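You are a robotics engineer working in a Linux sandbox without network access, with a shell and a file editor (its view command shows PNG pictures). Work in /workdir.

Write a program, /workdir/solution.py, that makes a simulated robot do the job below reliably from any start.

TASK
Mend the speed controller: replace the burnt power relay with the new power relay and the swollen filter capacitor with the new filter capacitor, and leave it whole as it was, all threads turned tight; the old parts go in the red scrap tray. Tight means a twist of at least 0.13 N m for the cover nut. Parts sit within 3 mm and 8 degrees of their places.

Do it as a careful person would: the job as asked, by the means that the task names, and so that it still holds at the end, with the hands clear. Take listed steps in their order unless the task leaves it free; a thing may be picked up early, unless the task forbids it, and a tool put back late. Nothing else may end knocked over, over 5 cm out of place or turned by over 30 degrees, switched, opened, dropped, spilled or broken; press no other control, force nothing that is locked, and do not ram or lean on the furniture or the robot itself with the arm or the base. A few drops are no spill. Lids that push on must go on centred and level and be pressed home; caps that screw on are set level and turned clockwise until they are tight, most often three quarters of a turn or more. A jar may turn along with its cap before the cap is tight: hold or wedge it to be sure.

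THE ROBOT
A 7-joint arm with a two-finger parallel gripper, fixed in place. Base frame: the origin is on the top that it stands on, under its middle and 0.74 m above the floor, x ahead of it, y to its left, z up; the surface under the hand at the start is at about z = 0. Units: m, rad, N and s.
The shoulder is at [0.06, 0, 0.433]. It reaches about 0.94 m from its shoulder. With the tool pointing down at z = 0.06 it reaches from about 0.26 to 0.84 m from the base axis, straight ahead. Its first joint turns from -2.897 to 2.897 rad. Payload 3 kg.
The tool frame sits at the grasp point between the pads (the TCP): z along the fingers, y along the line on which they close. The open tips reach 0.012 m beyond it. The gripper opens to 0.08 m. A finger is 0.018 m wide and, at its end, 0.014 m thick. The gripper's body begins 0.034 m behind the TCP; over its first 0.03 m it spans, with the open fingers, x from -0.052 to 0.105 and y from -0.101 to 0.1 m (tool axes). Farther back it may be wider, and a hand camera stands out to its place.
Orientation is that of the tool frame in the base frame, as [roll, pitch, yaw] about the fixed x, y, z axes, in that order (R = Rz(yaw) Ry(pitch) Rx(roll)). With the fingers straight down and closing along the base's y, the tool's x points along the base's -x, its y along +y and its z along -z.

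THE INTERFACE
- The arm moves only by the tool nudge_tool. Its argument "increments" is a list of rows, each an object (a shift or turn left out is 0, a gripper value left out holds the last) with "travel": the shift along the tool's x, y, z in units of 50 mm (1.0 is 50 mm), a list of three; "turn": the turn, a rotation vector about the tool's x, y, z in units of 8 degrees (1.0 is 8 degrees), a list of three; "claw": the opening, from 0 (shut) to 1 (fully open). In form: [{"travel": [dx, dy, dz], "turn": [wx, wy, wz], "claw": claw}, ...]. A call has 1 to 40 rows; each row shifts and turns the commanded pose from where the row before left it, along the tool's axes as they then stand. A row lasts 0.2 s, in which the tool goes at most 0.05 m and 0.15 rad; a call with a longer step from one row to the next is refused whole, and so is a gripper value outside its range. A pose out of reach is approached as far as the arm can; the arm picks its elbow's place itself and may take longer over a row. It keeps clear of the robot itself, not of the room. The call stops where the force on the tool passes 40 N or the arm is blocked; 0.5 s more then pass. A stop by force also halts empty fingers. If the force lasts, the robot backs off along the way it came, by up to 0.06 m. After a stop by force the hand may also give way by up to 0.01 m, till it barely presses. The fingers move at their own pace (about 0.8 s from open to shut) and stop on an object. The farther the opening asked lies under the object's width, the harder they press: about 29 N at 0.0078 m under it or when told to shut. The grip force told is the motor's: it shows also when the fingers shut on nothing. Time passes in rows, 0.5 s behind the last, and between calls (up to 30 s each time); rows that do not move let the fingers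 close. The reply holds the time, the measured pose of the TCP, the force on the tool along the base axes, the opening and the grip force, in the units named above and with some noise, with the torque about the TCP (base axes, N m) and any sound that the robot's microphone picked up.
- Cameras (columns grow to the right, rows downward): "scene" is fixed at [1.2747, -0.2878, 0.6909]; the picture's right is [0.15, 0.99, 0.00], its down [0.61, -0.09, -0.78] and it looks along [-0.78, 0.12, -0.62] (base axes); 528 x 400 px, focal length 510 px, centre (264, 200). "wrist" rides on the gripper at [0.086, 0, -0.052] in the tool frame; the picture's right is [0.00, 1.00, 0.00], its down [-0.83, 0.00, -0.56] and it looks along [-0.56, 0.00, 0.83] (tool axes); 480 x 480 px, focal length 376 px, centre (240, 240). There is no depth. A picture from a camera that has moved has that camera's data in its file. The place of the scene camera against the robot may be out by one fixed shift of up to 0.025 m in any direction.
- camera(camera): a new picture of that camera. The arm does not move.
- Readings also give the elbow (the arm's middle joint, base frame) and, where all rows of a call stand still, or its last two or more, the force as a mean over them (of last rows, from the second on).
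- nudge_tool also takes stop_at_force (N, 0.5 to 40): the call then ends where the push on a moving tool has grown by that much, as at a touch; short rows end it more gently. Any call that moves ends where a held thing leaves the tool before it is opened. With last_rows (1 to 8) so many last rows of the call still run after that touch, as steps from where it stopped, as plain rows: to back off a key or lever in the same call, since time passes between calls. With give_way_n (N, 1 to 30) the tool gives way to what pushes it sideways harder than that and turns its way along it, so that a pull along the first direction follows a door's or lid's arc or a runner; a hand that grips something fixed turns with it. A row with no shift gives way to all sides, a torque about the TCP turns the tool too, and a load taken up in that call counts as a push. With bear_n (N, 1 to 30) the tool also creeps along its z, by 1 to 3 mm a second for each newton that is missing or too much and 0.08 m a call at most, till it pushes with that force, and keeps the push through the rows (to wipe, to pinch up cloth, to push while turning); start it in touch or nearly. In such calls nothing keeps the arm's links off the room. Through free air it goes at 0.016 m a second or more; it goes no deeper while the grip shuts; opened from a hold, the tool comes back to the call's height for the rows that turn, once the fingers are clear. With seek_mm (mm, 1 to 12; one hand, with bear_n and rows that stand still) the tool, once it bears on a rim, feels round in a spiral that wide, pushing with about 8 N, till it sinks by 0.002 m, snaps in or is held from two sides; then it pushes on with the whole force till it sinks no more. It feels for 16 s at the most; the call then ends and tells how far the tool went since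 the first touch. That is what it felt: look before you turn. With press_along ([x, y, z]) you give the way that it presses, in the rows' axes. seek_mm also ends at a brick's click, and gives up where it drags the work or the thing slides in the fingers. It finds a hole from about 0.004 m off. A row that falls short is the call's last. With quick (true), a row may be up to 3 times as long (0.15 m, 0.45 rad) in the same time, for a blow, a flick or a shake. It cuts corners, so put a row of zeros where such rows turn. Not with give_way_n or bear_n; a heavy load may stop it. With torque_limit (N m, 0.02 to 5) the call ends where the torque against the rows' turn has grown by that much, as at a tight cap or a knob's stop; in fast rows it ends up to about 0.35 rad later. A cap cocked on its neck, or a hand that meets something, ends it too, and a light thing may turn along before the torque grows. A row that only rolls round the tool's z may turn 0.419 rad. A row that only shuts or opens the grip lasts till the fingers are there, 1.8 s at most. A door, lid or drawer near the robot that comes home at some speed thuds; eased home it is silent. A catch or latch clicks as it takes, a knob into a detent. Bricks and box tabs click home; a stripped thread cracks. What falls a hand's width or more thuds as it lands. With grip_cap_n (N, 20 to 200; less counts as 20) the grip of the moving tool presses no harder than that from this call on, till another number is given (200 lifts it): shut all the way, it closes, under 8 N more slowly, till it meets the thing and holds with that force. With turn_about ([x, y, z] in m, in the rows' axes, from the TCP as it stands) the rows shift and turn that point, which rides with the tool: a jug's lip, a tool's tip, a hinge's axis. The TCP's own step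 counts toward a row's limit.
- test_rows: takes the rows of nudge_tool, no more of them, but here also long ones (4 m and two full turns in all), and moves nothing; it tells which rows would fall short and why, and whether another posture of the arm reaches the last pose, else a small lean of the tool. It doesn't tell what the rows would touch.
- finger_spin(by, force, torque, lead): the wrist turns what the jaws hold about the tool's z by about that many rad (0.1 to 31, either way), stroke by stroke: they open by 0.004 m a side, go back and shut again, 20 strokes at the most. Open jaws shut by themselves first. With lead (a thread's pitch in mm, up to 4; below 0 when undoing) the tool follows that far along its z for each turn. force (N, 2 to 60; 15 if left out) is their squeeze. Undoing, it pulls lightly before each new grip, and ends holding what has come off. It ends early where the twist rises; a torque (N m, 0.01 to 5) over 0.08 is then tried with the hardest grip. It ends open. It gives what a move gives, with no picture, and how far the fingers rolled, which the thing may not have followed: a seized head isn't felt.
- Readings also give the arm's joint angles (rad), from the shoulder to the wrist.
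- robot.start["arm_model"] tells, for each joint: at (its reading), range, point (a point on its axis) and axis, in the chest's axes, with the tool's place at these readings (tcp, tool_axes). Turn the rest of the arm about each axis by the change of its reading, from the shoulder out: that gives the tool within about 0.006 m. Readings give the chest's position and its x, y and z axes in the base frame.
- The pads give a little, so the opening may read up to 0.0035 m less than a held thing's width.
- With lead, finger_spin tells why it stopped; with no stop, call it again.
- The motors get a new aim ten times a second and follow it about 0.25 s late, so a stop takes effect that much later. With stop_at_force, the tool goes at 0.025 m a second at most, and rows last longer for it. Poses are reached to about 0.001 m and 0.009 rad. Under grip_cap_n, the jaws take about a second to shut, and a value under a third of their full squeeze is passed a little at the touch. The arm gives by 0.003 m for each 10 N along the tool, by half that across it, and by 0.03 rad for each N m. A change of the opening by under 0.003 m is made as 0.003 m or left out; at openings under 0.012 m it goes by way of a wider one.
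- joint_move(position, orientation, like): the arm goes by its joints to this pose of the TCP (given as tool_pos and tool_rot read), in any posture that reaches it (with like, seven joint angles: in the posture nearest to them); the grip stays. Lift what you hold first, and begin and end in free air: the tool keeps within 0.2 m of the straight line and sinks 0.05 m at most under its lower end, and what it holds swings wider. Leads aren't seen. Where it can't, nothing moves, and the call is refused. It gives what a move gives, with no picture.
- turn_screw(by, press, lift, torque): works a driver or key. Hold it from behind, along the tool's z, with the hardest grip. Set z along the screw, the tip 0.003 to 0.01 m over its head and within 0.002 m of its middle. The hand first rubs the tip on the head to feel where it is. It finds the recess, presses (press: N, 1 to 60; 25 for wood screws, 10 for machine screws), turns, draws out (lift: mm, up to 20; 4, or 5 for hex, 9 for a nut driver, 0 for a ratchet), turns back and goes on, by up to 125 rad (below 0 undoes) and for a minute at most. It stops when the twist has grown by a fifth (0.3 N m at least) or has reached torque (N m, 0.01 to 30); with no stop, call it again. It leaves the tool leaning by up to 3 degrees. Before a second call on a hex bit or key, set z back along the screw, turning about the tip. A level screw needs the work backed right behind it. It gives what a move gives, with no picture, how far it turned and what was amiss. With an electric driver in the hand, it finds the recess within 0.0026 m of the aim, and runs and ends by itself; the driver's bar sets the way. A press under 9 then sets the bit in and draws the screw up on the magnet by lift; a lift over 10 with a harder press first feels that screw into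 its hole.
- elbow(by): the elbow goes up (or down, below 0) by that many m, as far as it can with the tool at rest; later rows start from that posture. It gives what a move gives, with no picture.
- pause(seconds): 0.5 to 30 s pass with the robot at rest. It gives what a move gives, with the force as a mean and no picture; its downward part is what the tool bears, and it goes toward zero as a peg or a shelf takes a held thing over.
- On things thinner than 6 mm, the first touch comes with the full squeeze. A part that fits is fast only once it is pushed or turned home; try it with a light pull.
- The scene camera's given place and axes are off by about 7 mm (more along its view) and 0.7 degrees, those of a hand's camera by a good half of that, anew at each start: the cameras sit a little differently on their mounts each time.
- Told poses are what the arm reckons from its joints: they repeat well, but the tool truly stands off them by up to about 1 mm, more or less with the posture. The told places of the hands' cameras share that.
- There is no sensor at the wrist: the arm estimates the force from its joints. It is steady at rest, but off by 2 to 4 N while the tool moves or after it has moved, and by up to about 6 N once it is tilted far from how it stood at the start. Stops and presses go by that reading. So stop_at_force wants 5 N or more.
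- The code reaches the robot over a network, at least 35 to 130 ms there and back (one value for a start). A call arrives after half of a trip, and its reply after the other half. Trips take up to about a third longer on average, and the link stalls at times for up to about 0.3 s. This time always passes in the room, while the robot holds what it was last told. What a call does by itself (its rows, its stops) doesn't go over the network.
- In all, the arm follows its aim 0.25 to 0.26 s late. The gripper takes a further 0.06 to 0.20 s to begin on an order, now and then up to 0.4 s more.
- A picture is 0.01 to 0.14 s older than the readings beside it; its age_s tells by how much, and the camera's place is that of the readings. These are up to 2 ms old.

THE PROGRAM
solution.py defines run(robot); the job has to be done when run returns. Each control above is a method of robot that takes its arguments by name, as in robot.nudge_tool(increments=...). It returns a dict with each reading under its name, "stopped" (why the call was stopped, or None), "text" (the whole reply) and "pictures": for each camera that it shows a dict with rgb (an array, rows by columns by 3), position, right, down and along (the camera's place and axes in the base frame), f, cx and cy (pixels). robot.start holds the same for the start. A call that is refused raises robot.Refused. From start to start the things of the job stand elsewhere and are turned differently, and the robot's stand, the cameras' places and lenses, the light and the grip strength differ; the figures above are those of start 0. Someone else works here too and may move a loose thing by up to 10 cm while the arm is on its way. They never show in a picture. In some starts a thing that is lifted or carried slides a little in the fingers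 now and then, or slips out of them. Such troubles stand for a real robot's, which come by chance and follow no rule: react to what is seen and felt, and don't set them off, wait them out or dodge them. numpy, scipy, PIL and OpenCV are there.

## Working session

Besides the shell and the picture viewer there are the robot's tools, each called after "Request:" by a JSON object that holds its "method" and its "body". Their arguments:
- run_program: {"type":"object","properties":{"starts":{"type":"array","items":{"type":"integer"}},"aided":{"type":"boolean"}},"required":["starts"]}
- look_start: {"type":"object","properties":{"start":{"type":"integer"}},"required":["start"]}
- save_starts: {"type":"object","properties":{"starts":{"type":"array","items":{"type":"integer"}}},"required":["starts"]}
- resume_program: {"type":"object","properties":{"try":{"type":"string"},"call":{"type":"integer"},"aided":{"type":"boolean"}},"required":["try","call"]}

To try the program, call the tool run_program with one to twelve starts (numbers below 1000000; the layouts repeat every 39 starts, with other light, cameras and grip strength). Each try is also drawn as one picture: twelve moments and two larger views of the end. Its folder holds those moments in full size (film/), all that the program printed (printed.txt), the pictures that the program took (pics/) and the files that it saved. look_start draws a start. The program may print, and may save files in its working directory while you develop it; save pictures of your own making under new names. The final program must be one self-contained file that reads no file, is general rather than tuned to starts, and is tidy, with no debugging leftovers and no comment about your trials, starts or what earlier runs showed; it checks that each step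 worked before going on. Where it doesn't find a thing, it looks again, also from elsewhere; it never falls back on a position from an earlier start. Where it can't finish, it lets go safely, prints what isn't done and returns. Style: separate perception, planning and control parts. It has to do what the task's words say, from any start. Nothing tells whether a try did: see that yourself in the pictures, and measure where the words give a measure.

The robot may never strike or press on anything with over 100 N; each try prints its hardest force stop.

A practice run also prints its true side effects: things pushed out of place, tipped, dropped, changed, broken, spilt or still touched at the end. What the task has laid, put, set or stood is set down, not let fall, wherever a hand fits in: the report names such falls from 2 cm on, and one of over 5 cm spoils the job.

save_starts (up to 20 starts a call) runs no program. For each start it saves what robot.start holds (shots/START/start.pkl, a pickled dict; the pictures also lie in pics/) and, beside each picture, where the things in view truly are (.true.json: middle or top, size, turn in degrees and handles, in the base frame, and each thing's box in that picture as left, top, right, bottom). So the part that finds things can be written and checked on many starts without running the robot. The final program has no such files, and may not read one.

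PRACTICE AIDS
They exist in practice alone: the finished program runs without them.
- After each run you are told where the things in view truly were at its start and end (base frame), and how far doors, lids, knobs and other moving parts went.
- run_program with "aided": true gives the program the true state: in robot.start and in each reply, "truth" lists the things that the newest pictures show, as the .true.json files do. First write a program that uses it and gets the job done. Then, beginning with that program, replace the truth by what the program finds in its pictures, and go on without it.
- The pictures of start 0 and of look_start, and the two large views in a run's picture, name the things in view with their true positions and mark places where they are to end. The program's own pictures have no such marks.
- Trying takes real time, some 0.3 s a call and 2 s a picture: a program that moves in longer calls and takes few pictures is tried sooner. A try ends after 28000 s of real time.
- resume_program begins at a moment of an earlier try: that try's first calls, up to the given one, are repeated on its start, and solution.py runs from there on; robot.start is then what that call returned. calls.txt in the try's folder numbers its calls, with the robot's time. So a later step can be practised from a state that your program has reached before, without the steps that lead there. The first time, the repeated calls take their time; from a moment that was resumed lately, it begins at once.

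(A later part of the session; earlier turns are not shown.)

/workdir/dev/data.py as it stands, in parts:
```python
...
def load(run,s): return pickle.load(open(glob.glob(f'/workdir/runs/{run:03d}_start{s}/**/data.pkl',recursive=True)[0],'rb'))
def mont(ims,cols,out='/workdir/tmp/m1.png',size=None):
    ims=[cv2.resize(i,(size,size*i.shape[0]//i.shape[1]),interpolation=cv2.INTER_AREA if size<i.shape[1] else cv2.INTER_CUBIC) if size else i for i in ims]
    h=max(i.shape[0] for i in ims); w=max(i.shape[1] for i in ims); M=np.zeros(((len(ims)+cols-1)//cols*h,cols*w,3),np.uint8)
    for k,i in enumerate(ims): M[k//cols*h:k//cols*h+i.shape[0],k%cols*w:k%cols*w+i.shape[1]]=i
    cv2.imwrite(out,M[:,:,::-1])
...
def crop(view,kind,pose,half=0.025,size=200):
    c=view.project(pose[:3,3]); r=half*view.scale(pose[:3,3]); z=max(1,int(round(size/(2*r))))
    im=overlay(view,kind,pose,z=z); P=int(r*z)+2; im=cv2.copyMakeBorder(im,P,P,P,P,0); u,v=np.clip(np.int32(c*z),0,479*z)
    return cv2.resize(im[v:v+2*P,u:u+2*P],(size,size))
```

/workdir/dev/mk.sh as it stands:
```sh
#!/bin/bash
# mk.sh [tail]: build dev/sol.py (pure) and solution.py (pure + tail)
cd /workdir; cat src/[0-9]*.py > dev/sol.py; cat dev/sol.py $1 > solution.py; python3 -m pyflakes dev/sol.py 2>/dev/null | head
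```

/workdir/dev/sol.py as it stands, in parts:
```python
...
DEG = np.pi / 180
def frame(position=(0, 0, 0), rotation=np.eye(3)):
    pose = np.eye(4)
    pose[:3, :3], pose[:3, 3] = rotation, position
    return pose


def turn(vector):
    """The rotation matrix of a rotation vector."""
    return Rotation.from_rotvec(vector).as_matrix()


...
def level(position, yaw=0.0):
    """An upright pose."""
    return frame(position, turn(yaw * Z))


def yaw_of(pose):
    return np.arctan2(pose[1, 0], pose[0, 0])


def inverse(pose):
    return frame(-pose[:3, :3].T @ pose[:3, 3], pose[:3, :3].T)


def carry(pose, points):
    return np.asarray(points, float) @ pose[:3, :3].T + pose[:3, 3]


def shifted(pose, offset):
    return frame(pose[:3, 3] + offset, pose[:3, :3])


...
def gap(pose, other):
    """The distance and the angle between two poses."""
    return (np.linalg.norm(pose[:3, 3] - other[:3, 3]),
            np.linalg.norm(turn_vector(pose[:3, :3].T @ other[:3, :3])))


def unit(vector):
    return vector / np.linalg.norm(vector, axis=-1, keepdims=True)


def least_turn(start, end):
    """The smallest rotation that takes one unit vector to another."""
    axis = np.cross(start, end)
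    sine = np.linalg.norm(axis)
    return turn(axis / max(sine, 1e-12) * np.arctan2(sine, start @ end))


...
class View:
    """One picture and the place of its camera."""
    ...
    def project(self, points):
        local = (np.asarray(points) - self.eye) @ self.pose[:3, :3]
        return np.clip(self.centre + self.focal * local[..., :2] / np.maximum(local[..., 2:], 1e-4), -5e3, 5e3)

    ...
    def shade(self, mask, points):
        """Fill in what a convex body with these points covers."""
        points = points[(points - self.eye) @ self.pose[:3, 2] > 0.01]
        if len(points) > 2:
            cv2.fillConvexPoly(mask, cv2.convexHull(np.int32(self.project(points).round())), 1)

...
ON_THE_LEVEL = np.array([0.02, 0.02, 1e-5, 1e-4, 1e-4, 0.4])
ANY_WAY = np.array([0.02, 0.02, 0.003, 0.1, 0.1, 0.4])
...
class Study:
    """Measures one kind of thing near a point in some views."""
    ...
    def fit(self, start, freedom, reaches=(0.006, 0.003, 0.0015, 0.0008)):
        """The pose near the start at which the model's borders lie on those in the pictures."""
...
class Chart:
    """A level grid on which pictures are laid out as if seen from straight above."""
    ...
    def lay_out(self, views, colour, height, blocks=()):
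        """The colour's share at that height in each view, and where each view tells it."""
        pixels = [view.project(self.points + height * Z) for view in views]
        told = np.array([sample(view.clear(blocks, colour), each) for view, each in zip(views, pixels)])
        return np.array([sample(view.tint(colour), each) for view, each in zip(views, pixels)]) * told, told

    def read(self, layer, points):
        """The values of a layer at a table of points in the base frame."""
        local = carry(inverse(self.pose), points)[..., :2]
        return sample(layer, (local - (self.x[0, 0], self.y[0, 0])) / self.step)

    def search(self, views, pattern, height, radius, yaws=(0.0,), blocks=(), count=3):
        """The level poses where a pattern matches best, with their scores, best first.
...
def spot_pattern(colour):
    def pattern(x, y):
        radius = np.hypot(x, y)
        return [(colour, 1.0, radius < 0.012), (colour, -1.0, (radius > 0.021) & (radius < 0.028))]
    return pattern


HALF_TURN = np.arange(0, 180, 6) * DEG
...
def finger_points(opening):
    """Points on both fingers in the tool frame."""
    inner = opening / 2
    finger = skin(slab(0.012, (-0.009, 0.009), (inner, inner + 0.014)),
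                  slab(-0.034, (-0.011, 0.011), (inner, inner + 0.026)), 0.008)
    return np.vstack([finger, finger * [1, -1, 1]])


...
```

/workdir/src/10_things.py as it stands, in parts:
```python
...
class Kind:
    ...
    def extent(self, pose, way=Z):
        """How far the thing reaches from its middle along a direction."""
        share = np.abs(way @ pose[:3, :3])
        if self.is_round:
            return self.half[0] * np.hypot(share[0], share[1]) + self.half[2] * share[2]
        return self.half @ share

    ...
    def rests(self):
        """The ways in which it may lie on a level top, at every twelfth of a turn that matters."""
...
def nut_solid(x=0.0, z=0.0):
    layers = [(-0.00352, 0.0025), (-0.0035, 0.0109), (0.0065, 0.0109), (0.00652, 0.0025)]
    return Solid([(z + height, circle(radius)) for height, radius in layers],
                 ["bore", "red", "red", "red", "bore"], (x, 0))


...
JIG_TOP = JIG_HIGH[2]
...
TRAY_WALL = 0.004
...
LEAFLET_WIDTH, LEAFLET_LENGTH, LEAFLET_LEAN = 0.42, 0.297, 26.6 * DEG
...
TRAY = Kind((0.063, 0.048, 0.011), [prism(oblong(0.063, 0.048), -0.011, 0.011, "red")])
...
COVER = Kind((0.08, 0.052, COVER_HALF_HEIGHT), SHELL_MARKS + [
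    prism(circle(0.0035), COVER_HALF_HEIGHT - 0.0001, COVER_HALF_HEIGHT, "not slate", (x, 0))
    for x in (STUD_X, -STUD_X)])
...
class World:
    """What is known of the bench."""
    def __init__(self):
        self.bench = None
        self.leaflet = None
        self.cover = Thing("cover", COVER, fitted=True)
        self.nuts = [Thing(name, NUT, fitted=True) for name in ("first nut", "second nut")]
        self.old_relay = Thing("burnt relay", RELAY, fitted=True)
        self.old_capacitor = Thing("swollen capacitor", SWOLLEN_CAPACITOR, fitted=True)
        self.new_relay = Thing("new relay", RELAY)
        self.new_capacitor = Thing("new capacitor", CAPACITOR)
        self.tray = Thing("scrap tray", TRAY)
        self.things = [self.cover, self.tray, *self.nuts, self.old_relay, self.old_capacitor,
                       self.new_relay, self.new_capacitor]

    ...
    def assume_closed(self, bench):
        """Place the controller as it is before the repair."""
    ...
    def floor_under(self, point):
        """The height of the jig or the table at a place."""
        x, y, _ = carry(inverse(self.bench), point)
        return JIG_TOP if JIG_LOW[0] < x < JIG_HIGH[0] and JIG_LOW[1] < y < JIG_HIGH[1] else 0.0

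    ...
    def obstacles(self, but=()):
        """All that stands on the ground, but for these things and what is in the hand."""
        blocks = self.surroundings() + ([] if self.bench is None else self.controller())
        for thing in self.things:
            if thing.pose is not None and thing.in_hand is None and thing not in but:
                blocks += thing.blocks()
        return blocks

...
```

```bash
cd /workdir; python3 - <<'E'
s=open('src/10_things.py').read()
s=s.replace("layers = [(-0.00352, 0.0025), (-0.0035, 0.0109), (0.0065, 0.0109), (0.00652, 0.0025)]","layers = [(-0.0036, 0.0025), (-0.003, 0.0109), (0.0059, 0.0109), (0.0065, 0.0025)]")
s=s.replace('''        """The height of the jig or the table at a place."""
''','''        """The height of the tray's floor, the jig or the table at a place."""
        if self.tray.pose is not None and (np.abs(carry(inverse(self.tray.pose), point)) < TRAY.half)[:2].all():
            return self.tray.pose[2, 3] - TRAY.half[2] + TRAY_WALL
''')
s=s.replace('''        self.leaflet = None
        self.cover''','''        self.leaflet = None
        self.chart, self.bare_table = None, None
        self.cover''')
open('src/10_things.py','w').write(s)
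E
cat > src/22_find.py <<'E'
def bench_chart(bench, step):
    return Chart(bench, (-0.46, 0.5), (-0.25, 0.3), step)


def map_table(views, bench):
    """A chart of the bench, where the green table lies bare on it, and the leaflet's pose or None."""
    chart = bench_chart(bench, 0.003)
    shares, told = chart.lay_out(views, "green", 0.0)
    bare, seen = shares.max(axis=0), told.max(axis=0)
    along, across = np.meshgrid(np.linspace(-0.18, 0.18, 60), np.linspace(-0.012, 0.012, 8))
    strip = np.dstack([along, across, 0 * along])
    best, leaflet = 0.3, None
    for y, yaw in itertools.product(np.arange(0.12, 0.27, 0.003), np.arange(-20, 21) * DEG):
        foot = bench @ level((0, y, 0), yaw)
        points = carry(foot, strip)
        green, known = chart.read(bare, points), chart.read(seen, points).min(axis=0) > 0.9
        contrast = (green[:4].mean(axis=0) - green[4:].mean(axis=0)) @ known / max(known.sum(), 25)
        if contrast > best:
            best, leaflet = contrast, foot @ frame(rotation=turn(-LEAFLET_LEAN * X))
    return chart, bare, leaflet


def lay_flat(kind, pose, floor):
    """The nearest pose in which the thing lies flat on a floor of that height."""
    axes = pose[:3, :3]
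    if kind.is_round and abs(axes[2, 2]) < 0.7:
        rotation = least_turn(axes[:, 2], unit(axes[:, 2] * [1, 1, 0])) @ axes
    else:
        index = np.argmax(np.abs(axes[2])) if not kind.is_round else 2
        rotation = least_turn(axes[:, index] * np.sign(axes[2, index]), Z) @ axes
    flat = frame(pose[:3, 3], rotation)
    flat[2, 3] = floor + kind.extent(flat)
    return flat


def measure(study, start, world):
    """Fit a loose thing, flat on its floor unless the pictures say otherwise; also its likeness."""
    kind = study.kind
    free = study.fit(start, ANY_WAY, (0.007, 0.004, 0.002, 0.001))
    flat = lay_flat(kind, free, world.floor_under(free[:3, 3]) if kind is not TRAY else free[2, 3] - kind.half[2])
    distance, angle = gap(free, flat)
    if distance < 0.003 and angle < 6 * DEG:
        free = study.fit(flat, ON_THE_LEVEL, (0.002, 0.001))
    return free, *study.likeness(free)


def look_for(thing, views, world, near=None, floor=None):
    """The pose of a loose thing in these views, or None.

    With `near`, only the ground round that point is searched; with `floor`, that height.
    """
    kind, blocks = thing.kind, world.obstacles(but=[thing])
    height = (JIG_TOP if floor is None else floor) + kind.half[2]
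    chart = bench_chart(world.bench, 0.003) if near is None else Chart(
        level((*near[:2], 0)), (-0.05, 0.05), (-0.05, 0.05), 0.002)
    if kind in (COVER, TRAY):
        pattern = cover_pattern if kind is COVER else tray_pattern
        chart = bench_chart(world.bench, 0.004)
        peaks = chart.search(views, pattern, height + kind.half[2], 0.12, HALF_TURN, blocks, count=2)
        guesses = [[shifted(pose, -kind.half[2] * Z)] for score, pose in peaks if score > 0.3]
    else:
        peaks = [peak for view in views
                 for peak in chart.search([view], spot_pattern(kind.colour), height, 0.03, blocks=blocks)]
        spots = []
        for score, pose in sorted(peaks, key=lambda peak: -peak[0]):
            if score > 0.2 and all(gap(pose, other)[0] > 0.02 for other in spots):
                spots.append(pose)
        guesses = [[lay_flat(kind, frame(spot[:3, 3], rest), world.floor_under(spot[:3, 3]) if floor is None else floor)
                    for rest in kind.rests()] for spot in spots[:3]]
    best, found = 0.6, None
    for starts in guesses:
        middle = starts[0][:3, 3]
        seeing = [view for view in views if (np.abs(view.project(middle) - view.centre) < view.centre + 20).all()]
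        study = Study(seeing, kind, middle, blocks)
        rough = [study.fit(start, ON_THE_LEVEL, (0.008, 0.004)) for start in starts]
        for start in sorted(rough, key=lambda pose: -study.likeness(pose)[0])[:6]:
            pose, likeness, showing = measure(study, start, world)
            if likeness > best and showing > 0.4:
                best, found = likeness, pose
    return found


E
dev/mk.sh; cat > tmp/c.py <<'E'
import sys,json,time; sys.path.insert(0,'dev')
from data import *; from sol import *; import sol
np.set_printoptions(precision=1,suppress=True,linewidth=200)
cal=pickle.load(open('tmp/cal.pkl','rb')); ims=[]
for s in range(12):
    d=load(19,s); corr,bench,cast=cal[s]; T={t['name']:t for x in d for t in x['truth']}
    V=[View(x['pic'],cast,corr) for x in d]
    for v,x in zip(V,d):
        for side in np.split(finger_points(0.08),2): v.shade(v.blind,carry(x['tool'],side))
    w=World(); w.assume_closed(bench); t=time.time()
    w.chart,w.bare_table,w.leaflet=map_table(V[1:4],bench)
    L=inverse(bench)@w.leaflet; l=T['speed controller leaflet']; lc=carry(inverse(w.leaflet),l['centre'])
    o=f'{s} foot {L[1,3]:.3f} {yaw_of(L)/DEG:.0f}/{(l["yaw"]-yaw_of(bench)/DEG+180)%360-180:.0f} off {lc[1]*1000:.0f} '
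    for th,n,vs in ((w.tray,'scrap tray',None),(w.new_relay,'new power relay',V[10:12]),(w.new_capacitor,'new filter capacitor',V[13:15])):
        th.pose=look_for(th,V[1:4],w)
        if th.pose is None: o+=f'| {n} LOST'; continue
        lk=Study(V[1:4],th.kind,th.pose[:3,3],w.obstacles([th])).likeness(th.pose)[0]
        o+=f'| {(th.pose[:3,3]-T[n]["centre"])*1000} {lk:.2f} '
        if vs:
            p=look_for(th,vs,w,near=th.pose[:3,3]); lk=Study(vs,th.kind,p[:3,3],w.obstacles([th])).likeness(p)[0]
            o+=f'{(p[:3,3]-T[n]["centre"])*1000} {lk:.2f} d{np.degrees(np.arccos(min(1,p[:3,2]@th.pose[:3,2]))):.0f} t{np.degrees(np.arccos(p[2,2])):.0f}/{T[n]["tilt"]} '
            ims+=[crop(v,th.kind,p,size=133) for v in vs+[V[12 if vs[0] is V[10] else 15]]]
    print(o,'%.1fs'%(time.time()-t))
mont(ims,12)
E
python3 tmp/c.py
```

```text
0 foot 0.138 1/0 off 30 | [ 2.5  2.3 -0.2] 0.99 | [1.7 2.6 1.4] 0.99 [ 1.1  1.1 -0. ] 1.07 d2 t90/90 | [ 2.9  1.9 -0. ] 0.82 [0.2 1.9 0. ] 0.88 d180 t90/90  1.2s
1 foot 0.159 5/5 off 25 | [ 0.9 -1.  -0.7] 0.98 | [ 2.4 -0.8 -1. ] 1.19 [ 0.2 -1.1 -1. ] 1.24 d7 t108/107 | [ 1.8 -1.3 -0. ] 0.83 [ 0.4 -0.1 -0. ] 0.91 d0 t90/90  1.2s
2 foot 0.162 -1/-1 off 26 | [ 0.2  0.7 -0.4] 0.98 | [-1.7  2.1 -0.6] 0.87 [-0.5  0.2 -0. ] 1.09 d92 t90/90 | [ 0.3  0.4 -0. ] 0.83 [-0.   0.3 -0. ] 0.88 d180 t90/90  1.1s
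3 foot 0.180 12/11 off 23 | [-0.1 -0.4 -0.1] 0.97 | [ 1.2 -0.1 -0. ] 0.97 [ 1.5  0.1 -0. ] 1.08 d0 t90/90 | [ 0.2 -0.6 -0. ] 0.83 [ 1. -1. -0.] 0.88 d0 t90/90  1.3s
4 foot 0.147 -0/-0 off 25 | [ 0.6 -0.   0.8] 0.98 | [ 0.4  0.9 -0. ] 0.95 [ 0.1  0.5 -0. ] 1.05 d0 t90/90 | [ 0.7  0.3 -0. ] 0.80 [-0.1  0.7 -0. ] 0.88 d0 t90/90  1.2s
5 foot 0.195 -7/-7 off 22 | [-0.3 -1.1 -1.2] 0.97 | [ 0.7  1.  -1.3] 0.95 [-0.4 -0.6 -0. ] 1.11 d2 t90/90 | [ 0.  -0.3 -0. ] 0.82 [ 0.1 -1.3 -0. ] 0.87 d0 t90/90  1.2s
6 foot 0.153 -4/-4 off 25 | [-0.9 -0.4 -1.6] 0.98 | [-0.4 -0.1 -1.5] 0.97 [-0.9 -0.8 -0. ] 1.06 d6 t90/90 | [-1.  -0.7 -3.4] 0.85 [-2.  -0.9  0. ] 0.88 d1 t90/90  1.2s
7 foot 0.171 -2/-2 off 26 | [-0.   0.5 -0.6] 0.98 | [0.1 0.2 0. ] 0.98 [-0.  -0.3 -0. ] 1.06 d1 t90/90 | [ 0.2  0.2 -0. ] 0.81 [-0.1 -0.2 -0. ] 0.87 d1 t90/90  1.3s
8 foot 0.165 -2/-2 off 27 | [ 0.6  2.  -0.8] 0.97 | [-0.7  0.7  0. ] 1.02 [-1.2  0.3 -0. ] 1.13 d0 t90/90 | [-1.   1.9 -0. ] 0.84 [-0.7  1.3 -0. ] 0.87 d0 t90/90  1.4s
9 foot 0.150 -5/-5 off 25 | [-0.8 -0.4  0.7] 0.97 | [-1.6 -0.1 -0. ] 1.04 [-1.3 -0.  -0. ] 1.13 d1 t90/90 | [-2.  -0.1 -1.3] 0.77 [-1.3 -0.6 -0.5] 0.88 d3 t72/71  1.3s
10 foot 0.156 -2/-2 off 26 | [ 1.1  1.5 -0.2] 0.98 | [0.3 1.5 0. ] 1.12 [ 0.5  1.3 -0. ] 1.11 d1 t90/90 | [ 0.9  1.3 -0. ] 0.84 [0.7 0.8 0. ] 0.90 d180 t90/90  1.3s
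11 foot 0.195 7/7 off 25 | [-0.  -0.4  0.1] 0.98 | [ 0.6  1.5 -1.8] 1.07 [-0.2  0.5 -1.2] 1.10 d1 t91/90 | new filter capacitor LOST 1.0s
```

View /workdir/tmp/m1.png

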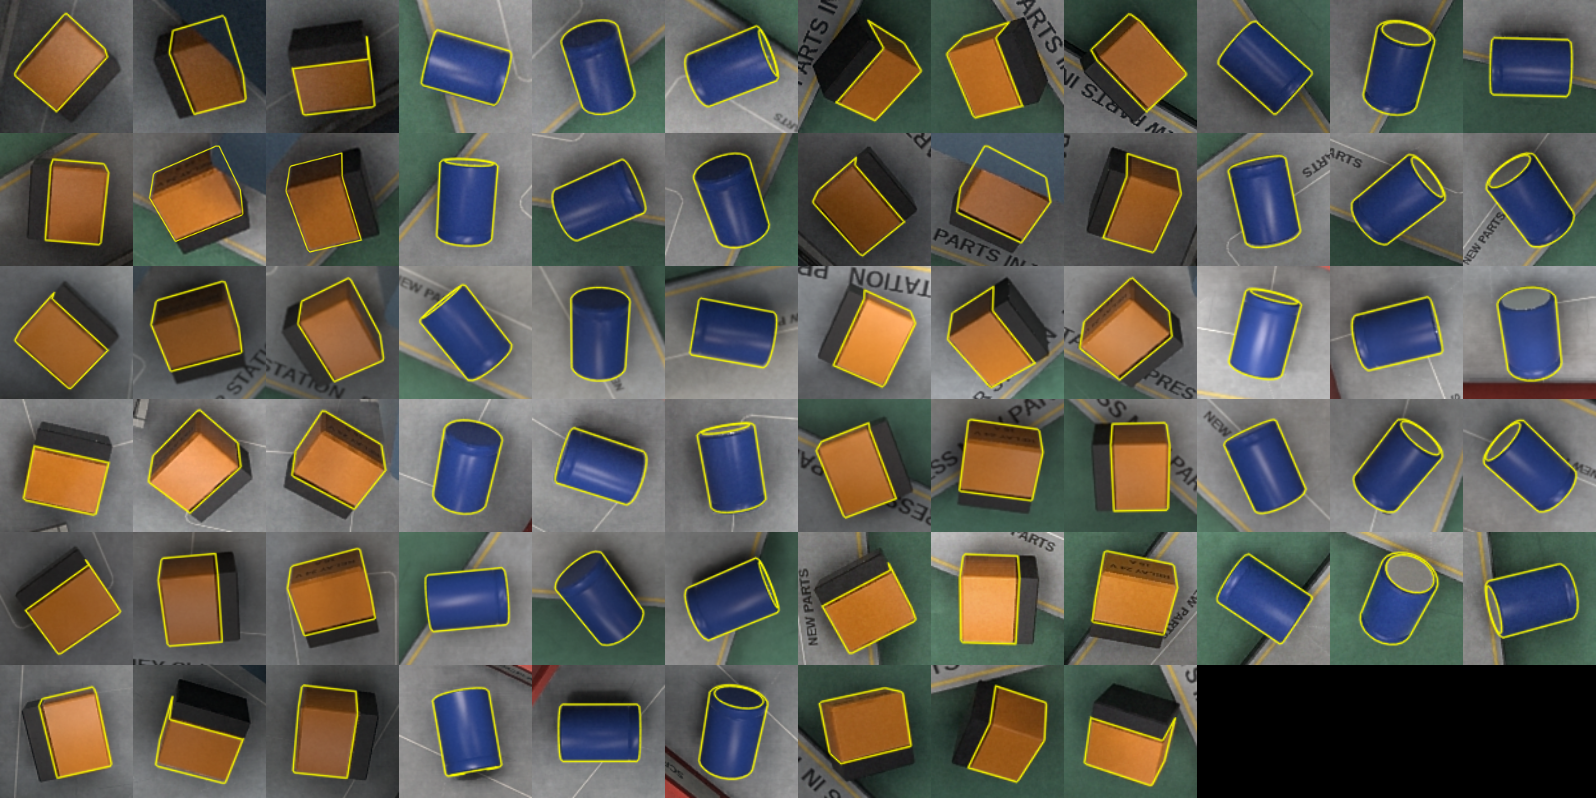

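```bash
cd /workdir && wc -l src/*.py && cat src/00_head.py src/10_things.py
```

```text
  125 src/00_head.py
  232 src/10_things.py
  327 src/20_see.py
   82 src/22_find.py
  123 src/30_kin.py
   97 src/32_plan.py
   81 src/40_arm.py
 1067 total
"""Mend the speed controller: open it, swap the relay and the capacitor, close it again.

The file has five parts: geometry, the models of the things, perception, planning and control,
followed by the job itself. Poses are 4 x 4 matrices in the base frame unless said otherwise.
The bench frame lies on the table under the middle of the controller, with x along the
controller towards the scrap tray's end of the jig and y towards the leaflet.
"""
import itertools

import cv2
import numpy as np
from scipy.optimize import least_squares
from scipy.spatial.transform import Rotation


class Setback(Exception):
    """A step did not work out; it may be tried again."""


# ------------------------------------------------------------------------------------------------
# Geometry
# ------------------------------------------------------------------------------------------------

X, Y, Z = np.eye(3)
DEG = np.pi / 180


def frame(position=(0, 0, 0), rotation=np.eye(3)):
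    pose = np.eye(4)
    pose[:3, :3], pose[:3, 3] = rotation, position
    return pose


def turn(vector):
    """The rotation matrix of a rotation vector."""
    return Rotation.from_rotvec(vector).as_matrix()


def turn_vector(rotation):
    return Rotation.from_matrix(rotation).as_rotvec()


def level(position, yaw=0.0):
    """An upright pose."""
    return frame(position, turn(yaw * Z))


def yaw_of(pose):
    return np.arctan2(pose[1, 0], pose[0, 0])


def inverse(pose):
    return frame(-pose[:3, :3].T @ pose[:3, 3], pose[:3, :3].T)


def carry(pose, points):
    return np.asarray(points, float) @ pose[:3, :3].T + pose[:3, 3]


def shifted(pose, offset):
    return frame(pose[:3, 3] + offset, pose[:3, :3])


def nudged(pose, step):
    """The pose shifted by step[:3] and turned about its own origin by step[3:]."""
    return frame(pose[:3, 3] + step[:3], turn(step[3:]) @ pose[:3, :3])


def gap(pose, other):
    """The distance and the angle between two poses."""
    return (np.linalg.norm(pose[:3, 3] - other[:3, 3]),
            np.linalg.norm(turn_vector(pose[:3, :3].T @ other[:3, :3])))


def unit(vector):
    return vector / np.linalg.norm(vector, axis=-1, keepdims=True)


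def least_turn(start, end):
    """The smallest rotation that takes one unit vector to another."""
    axis = np.cross(start, end)
    sine = np.linalg.norm(axis)
    return turn(axis / max(sine, 1e-12) * np.arctan2(sine, start @ end))


def hand_axes(heading, tilt=0.0):
    """Tool axes with the fingers down. The camera looks along the heading; a tilt lifts it."""
    return turn(heading * Z) @ np.diag([-1.0, 1.0, -1.0]) @ turn(tilt * Y)


class Block:
    """A box in space, given by its corners in the axes of a pose."""

    def __init__(self, pose, low, high, colour=None):
        low, high = np.array(low, float), np.array(high, float)
        self.pose = pose @ frame((low + high) / 2)
        self.half = (high - low) / 2
        self.colour = colour
        self.top = self.pose[2, 3] + np.abs(self.pose[2, :3]) @ self.half

    def distance(self, points):
        """How far the points lie outside of the box (below 0 inside)."""
        beyond = np.abs((points - self.pose[:3, 3]) @ self.pose[:3, :3]) - self.half
        outside = np.sqrt((np.maximum(beyond, 0) ** 2).sum(axis=-1))
        return outside + np.minimum(beyond.max(axis=-1), 0)

    def edge_points(self):
        corners = np.array(list(itertools.product((-1, 1), repeat=3))) * self.half
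        ends = [(a, b) for a, b in itertools.combinations(corners, 2) if (a != b).sum() == 1]
        return carry(self.pose, np.vstack([np.linspace(a, b, 8) for a, b in ends]))

    def may_hide(self, eye, point):
        """False if one face of the box has both the eye and the point on its outer side."""
        eye, point = carry(inverse(self.pose), [eye, point])
        return not ((np.minimum(eye, point) > self.half) | (np.maximum(eye, point) < -self.half)).any()

    def hides(self, eye, points):
        """Whether the box stands between the eye and each point."""
        start = (eye - self.pose[:3, 3]) @ self.pose[:3, :3]
        way = (points - eye) @ self.pose[:3, :3] + 1e-12
        near, far = (-self.half - start) / way, (self.half - start) / way
        enter, leave = np.minimum(near, far).max(axis=-1), np.maximum(near, far).min(axis=-1)
        return (enter < leave) & (enter < 1) & (leave > 0)


# ------------------------------------------------------------------------------------------------
# The things
# ------------------------------------------------------------------------------------------------

def circle(radius, corners=24):
    angles = np.arange(corners) * 2 * np.pi / corners
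    return radius * np.c_[np.cos(angles), np.sin(angles)]


def oblong(half_x, half_y, bevel=0.0005):
    x, y = half_x - bevel, half_y - bevel
    return np.array([(half_x, -y), (half_x, y), (x, half_y), (-x, half_y),
                     (-half_x, y), (-half_x, -y), (-x, -half_y), (x, -half_y)])


class Solid:
    """A convex body made of a stack of outlines.

    The colours are those of its bottom, of each band between two outlines and of its top.
    "vague" stands for faces whose colour depends too much on the light to be of use.
    """

    def __init__(self, layers, colours, middle=(0, 0)):
        count = len(layers[0][1])
        self.corners = np.vstack([np.c_[outline + middle, np.full(count, z)] for z, outline in layers])
        ring = np.arange(count)
        self.faces, face_colours = [ring[::-1]], [colours[0]]
        for band in range(len(layers) - 1):
            for a, b in zip(ring, np.roll(ring, -1)):
                self.faces.append(np.array([a, b, b + count, a + count]) + band * count)
                face_colours.append(colours[band + 1])
        self.faces.append(ring + (len(layers) - 1) * count)
        self.colours = np.array(face_colours + [colours[-1]])
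        self.middles = np.array([self.corners[face].mean(axis=0) for face in self.faces])
        self.normals = unit(np.array([np.cross(self.corners[face], self.corners[np.roll(face, -1)]).sum(axis=0)
                                      for face in self.faces]))
        owner = {(a, b): index for index, face in enumerate(self.faces)
                 for a, b in zip(face, np.roll(face, -1))}
        self.edges = np.array(list(owner))
        self.own_face = np.array(list(owner.values()))
        self.other_face = np.array([owner[b, a] for a, b in owner])

    def showing(self, eye, colour=None):
        """Which faces, or which of that colour, an eye in the body's own axes sees."""
        seen = ((eye - self.middles) * self.normals).sum(axis=1) > 0
        return seen if colour is None else seen & (self.colours == colour)

    def border(self, eye, colour):
        """The ends of the edges round what shows in that colour, anticlockwise as seen."""
        seen = self.showing(eye, colour)
        beyond = ~seen & ~self.showing(eye, "vague")
        return self.corners[self.edges[seen[self.own_face] & beyond[self.other_face]]]


def prism(outline, low, high, colour, middle=(0, 0), sides=None):
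    """A mark: an upright prism and its colour."""
    return Solid([(low, outline), (high, outline)], [colour, sides or colour, colour], middle), colour


class Kind:
    """The size and the looks of a thing, about its own middle and with its own z up.

    Its marks are the coloured patches whose borders are measured, each a solid and a colour;
    the first is its body.
    """

    def __init__(self, half, marks, is_round=False, two_ended=False):
        self.half, self.marks = np.array(half), marks
        self.colour = marks[0][1]
        self.is_round, self.two_ended = is_round, two_ended

    def extent(self, pose, way=Z):
        """How far the thing reaches from its middle along a direction."""
        share = np.abs(way @ pose[:3, :3])
        if self.is_round:
            return self.half[0] * np.hypot(share[0], share[1]) + self.half[2] * share[2]
        return self.half @ share

    def upright(self, pose):
        return (abs(pose[2, 2]) if self.two_ended else pose[2, 2]) > 0.9

    def rests(self):
        """The ways in which it may lie on a level top, at every twelfth of a turn that matters."""
        on_end = [np.eye(3)] + ([] if self.two_ended else [turn(np.pi * X)])
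        on_side = [turn(np.pi / 2 * X)] + ([] if self.is_round else [turn(np.pi / 2 * Y)])
        ways = itertools.chain(itertools.product(on_end, range(1 if self.is_round else 6)),
                               itertools.product(on_side, range(6 if self.two_ended else 12)))
        return [turn(30 * DEG * step * Z) @ way for way, step in ways]


def capacitor_kind(top_colour):
    layers = [(-0.015, circle(0.0103)), (-0.0143, circle(0.011)), (0.0143, circle(0.011)),
              (0.015, circle(0.0103)), (0.01502, circle(0.0092))]
    return Kind((0.011, 0.011, 0.015), [(Solid(layers, ["blue"] * 5 + [top_colour]), "blue")], is_round=True)


def nut_solid(x=0.0, z=0.0):
    layers = [(-0.0036, 0.0025), (-0.003, 0.0109), (0.0059, 0.0109), (0.0065, 0.0025)]
    return Solid([(z + height, circle(radius)) for height, radius in layers],
                 ["bore", "red", "red", "red", "bore"], (x, 0))


# Heights are above the table; places are in the bench frame.
JIG_LOW, JIG_HIGH = (-0.3, -0.13, 0.0), (0.3, 0.11, 0.008)
JIG_TOP = JIG_HIGH[2]
BOARD_TOP, SOCKET_TOP = 0.032, 0.038
COVER_SEAT, COVER_HALF_HEIGHT = 0.048, 0.028
FAN_HALF, FAN_HEIGHT = 0.02, 0.015
STUD_X, STUD_TOP = 0.064, 0.083
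NUT_SEAT, NUT_ON_TIP = 0.0825, 0.088
THREAD_PITCH = 0.0008
TRAY_WALL = 0.004
RELAY_PLACE, CAPACITOR_PLACE = (-0.024, -0.02), (0.026, -0.02)
LEAFLET_WIDTH, LEAFLET_LENGTH, LEAFLET_LEAN = 0.42, 0.297, 26.6 * DEG

RELAY = Kind((0.014, 0.01, 0.014), [(Solid(
    [(-0.014, oblong(0.014, 0.01)), (-0.007, oblong(0.014, 0.01)), (0.0134, oblong(0.014, 0.01)),
     (0.014, oblong(0.0134, 0.0094))], ["black", "black", "orange", "orange", "orange"]), "orange")])
CAPACITOR = capacitor_kind("silver")
SWOLLEN_CAPACITOR = capacitor_kind("brown")
NUT = Kind((0.011, 0.011, 0.0065), [(nut_solid(), "red")], is_round=True, two_ended=True)
TRAY = Kind((0.063, 0.048, 0.011), [prism(oblong(0.063, 0.048), -0.011, 0.011, "red")])
SHELL_MARKS = [
    prism(oblong(0.08, 0.052, 0.002), -COVER_HALF_HEIGHT, COVER_HALF_HEIGHT, "slate", sides="vague"),
    prism(oblong(FAN_HALF, FAN_HALF, 0.002), COVER_HALF_HEIGHT, COVER_HALF_HEIGHT + 0.0125, "not slate",
          sides="vague")]
COVER = Kind((0.08, 0.052, COVER_HALF_HEIGHT), SHELL_MARKS + [
    prism(circle(0.0035), COVER_HALF_HEIGHT - 0.0001, COVER_HALF_HEIGHT, "not slate", (x, 0))
    for x in (STUD_X, -STUD_X)])
CLOSED_COVER = Kind(COVER.half, SHELL_MARKS + [(nut_solid(x, NUT_SEAT - COVER_SEAT), "red") for x in (STUD_X, -STUD_X)])


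class Thing:
    """One thing on the bench: where it was last seen, or how it lies in the hand."""

    def __init__(self, name, kind, fitted=False):
        self.name, self.kind, self.fitted = name, kind, fitted
        self.pose = None
        self.in_hand = None

    def blocks(self):
        pose, half, colour = self.pose, self.kind.half, self.kind.colour
        x, y, z = half
        if self.kind is COVER:
            return [Block(pose, -half, half, colour),
                    Block(pose, (-FAN_HALF, -FAN_HALF, z), (FAN_HALF, FAN_HALF, z + FAN_HEIGHT))]
        if self.kind is TRAY:
            walls = [Block(side, low, half, colour) for side in (pose, pose @ level((0, 0, 0), np.pi))
                     for low in ((x - TRAY_WALL, -y, -z), (-x, y - TRAY_WALL, -z))]
            return walls + [Block(pose, -half, (x, y, TRAY_WALL - z), colour)]
        return [Block(pose, -half, half, colour)]


class World:
    """What is known of the bench."""

    def __init__(self):
        self.bench = None
        self.leaflet = None
        self.chart, self.bare_table = None, None
        self.cover = Thing("cover", COVER, fitted=True)
        self.nuts = [Thing(name, NUT, fitted=True) for name in ("first nut", "second nut")]
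        self.old_relay = Thing("burnt relay", RELAY, fitted=True)
        self.old_capacitor = Thing("swollen capacitor", SWOLLEN_CAPACITOR, fitted=True)
        self.new_relay = Thing("new relay", RELAY)
        self.new_capacitor = Thing("new capacitor", CAPACITOR)
        self.tray = Thing("scrap tray", TRAY)
        self.things = [self.cover, self.tray, *self.nuts, self.old_relay, self.old_capacitor,
                       self.new_relay, self.new_capacitor]

    def set_bench(self, bench):
        """Place the controller, and with it all that is fitted to it."""
        for thing in self.things:
            if thing.fitted and thing.pose is not None:
                thing.pose = bench @ inverse(self.bench) @ thing.pose
        self.bench = bench

    def assume_closed(self, bench):
        """Place the controller as it is before the repair."""
        self.bench = bench
        self.cover.pose = bench @ frame((0, 0, COVER_SEAT))
        for nut, x in zip(self.nuts, (STUD_X, -STUD_X)):
            nut.pose = bench @ frame((x, 0, NUT_SEAT))
        for part, place in ((self.old_relay, RELAY_PLACE), (self.old_capacitor, CAPACITOR_PLACE)):
            part.pose = bench @ frame((*place, BOARD_TOP + part.kind.half[2]))

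    def ground(self):
        """The table and the jig."""
        table = Block(np.eye(4), (-2, -2, -1), (2, 2, 0))
        return [table] if self.bench is None else [table, Block(self.bench, JIG_LOW, JIG_HIGH)]

    def floor_under(self, point):
        """The height of the tray's floor, the jig or the table at a place."""
        if self.tray.pose is not None and (np.abs(carry(inverse(self.tray.pose), point)) < TRAY.half)[:2].all():
            return self.tray.pose[2, 3] - TRAY.half[2] + TRAY_WALL
        x, y, _ = carry(inverse(self.bench), point)
        return JIG_TOP if JIG_LOW[0] < x < JIG_HIGH[0] and JIG_LOW[1] < y < JIG_HIGH[1] else 0.0

    def controller(self):
        """The controller without its cover, its nuts and the parts that plug in."""
        pieces = [((-0.083, -0.055, 0), (0.083, 0.055, 0.02)), ((-0.078, -0.05, 0), (0.078, 0.05, BOARD_TOP)),
                  ((-0.053, 0.016, 0), (0.005, 0.04, 0.058)), ((0.016, 0.014, 0), (0.044, 0.042, 0.056), "orange"),
                  ((-0.042, -0.034, 0), (-0.006, -0.006, SOCKET_TOP)), ((0.011, -0.035, 0), (0.041, -0.005, SOCKET_TOP))]
        pieces += [((x - 0.0045, -0.0045, 0), (x + 0.0045, 0.0045, STUD_TOP)) for x in (STUD_X, -STUD_X)]
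        return [Block(self.bench, *piece) for piece in pieces]

    def surroundings(self):
        """The robot's own stand, the leaflet and the clutter at the back of the bench."""
        blocks = [Block(np.eye(4), (-0.21, -0.13, 0), (0.16, 0.26, 0.1)),
                  Block(np.eye(4), (-0.12, -0.08, 0), (0.14, 0.08, 0.5)),
                  Block(np.eye(4), (-0.19, 0.15, 0), (-0.08, 0.26, 0.9))]
        if self.bench is None:
            return blocks + [Block(np.eye(4), (0.2, -1, 0), (1.2, 1, 0.27))]
        blocks.append(Block(self.bench, (-0.5, 0.19, 0), (0.48, 0.5, 0.06)))
        if self.leaflet is None:
            unsure = self.bench @ frame((0, 0.09, 0), turn(-LEAFLET_LEAN * X))
            return blocks + [Block(unsure, (-0.33, 0, -0.1), (0.33, 0.2, LEAFLET_LENGTH), "any")]
        side = LEAFLET_WIDTH / 2 + 0.04
        return blocks + [Block(self.leaflet, (-side, -0.004, -0.1), (side, 0.15, LEAFLET_LENGTH + 0.005), "any")]

    def obstacles(self, but=()):
        """All that stands on the ground, but for these things and what is in the hand."""
        blocks = self.surroundings() + ([] if self.bench is None else self.controller())
        for thing in self.things:
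            if thing.pose is not None and thing.in_hand is None and thing not in but:
                blocks += thing.blocks()
        return blocks

    def held(self):
        return next((thing for thing in self.things if thing.in_hand is not None), None)
```

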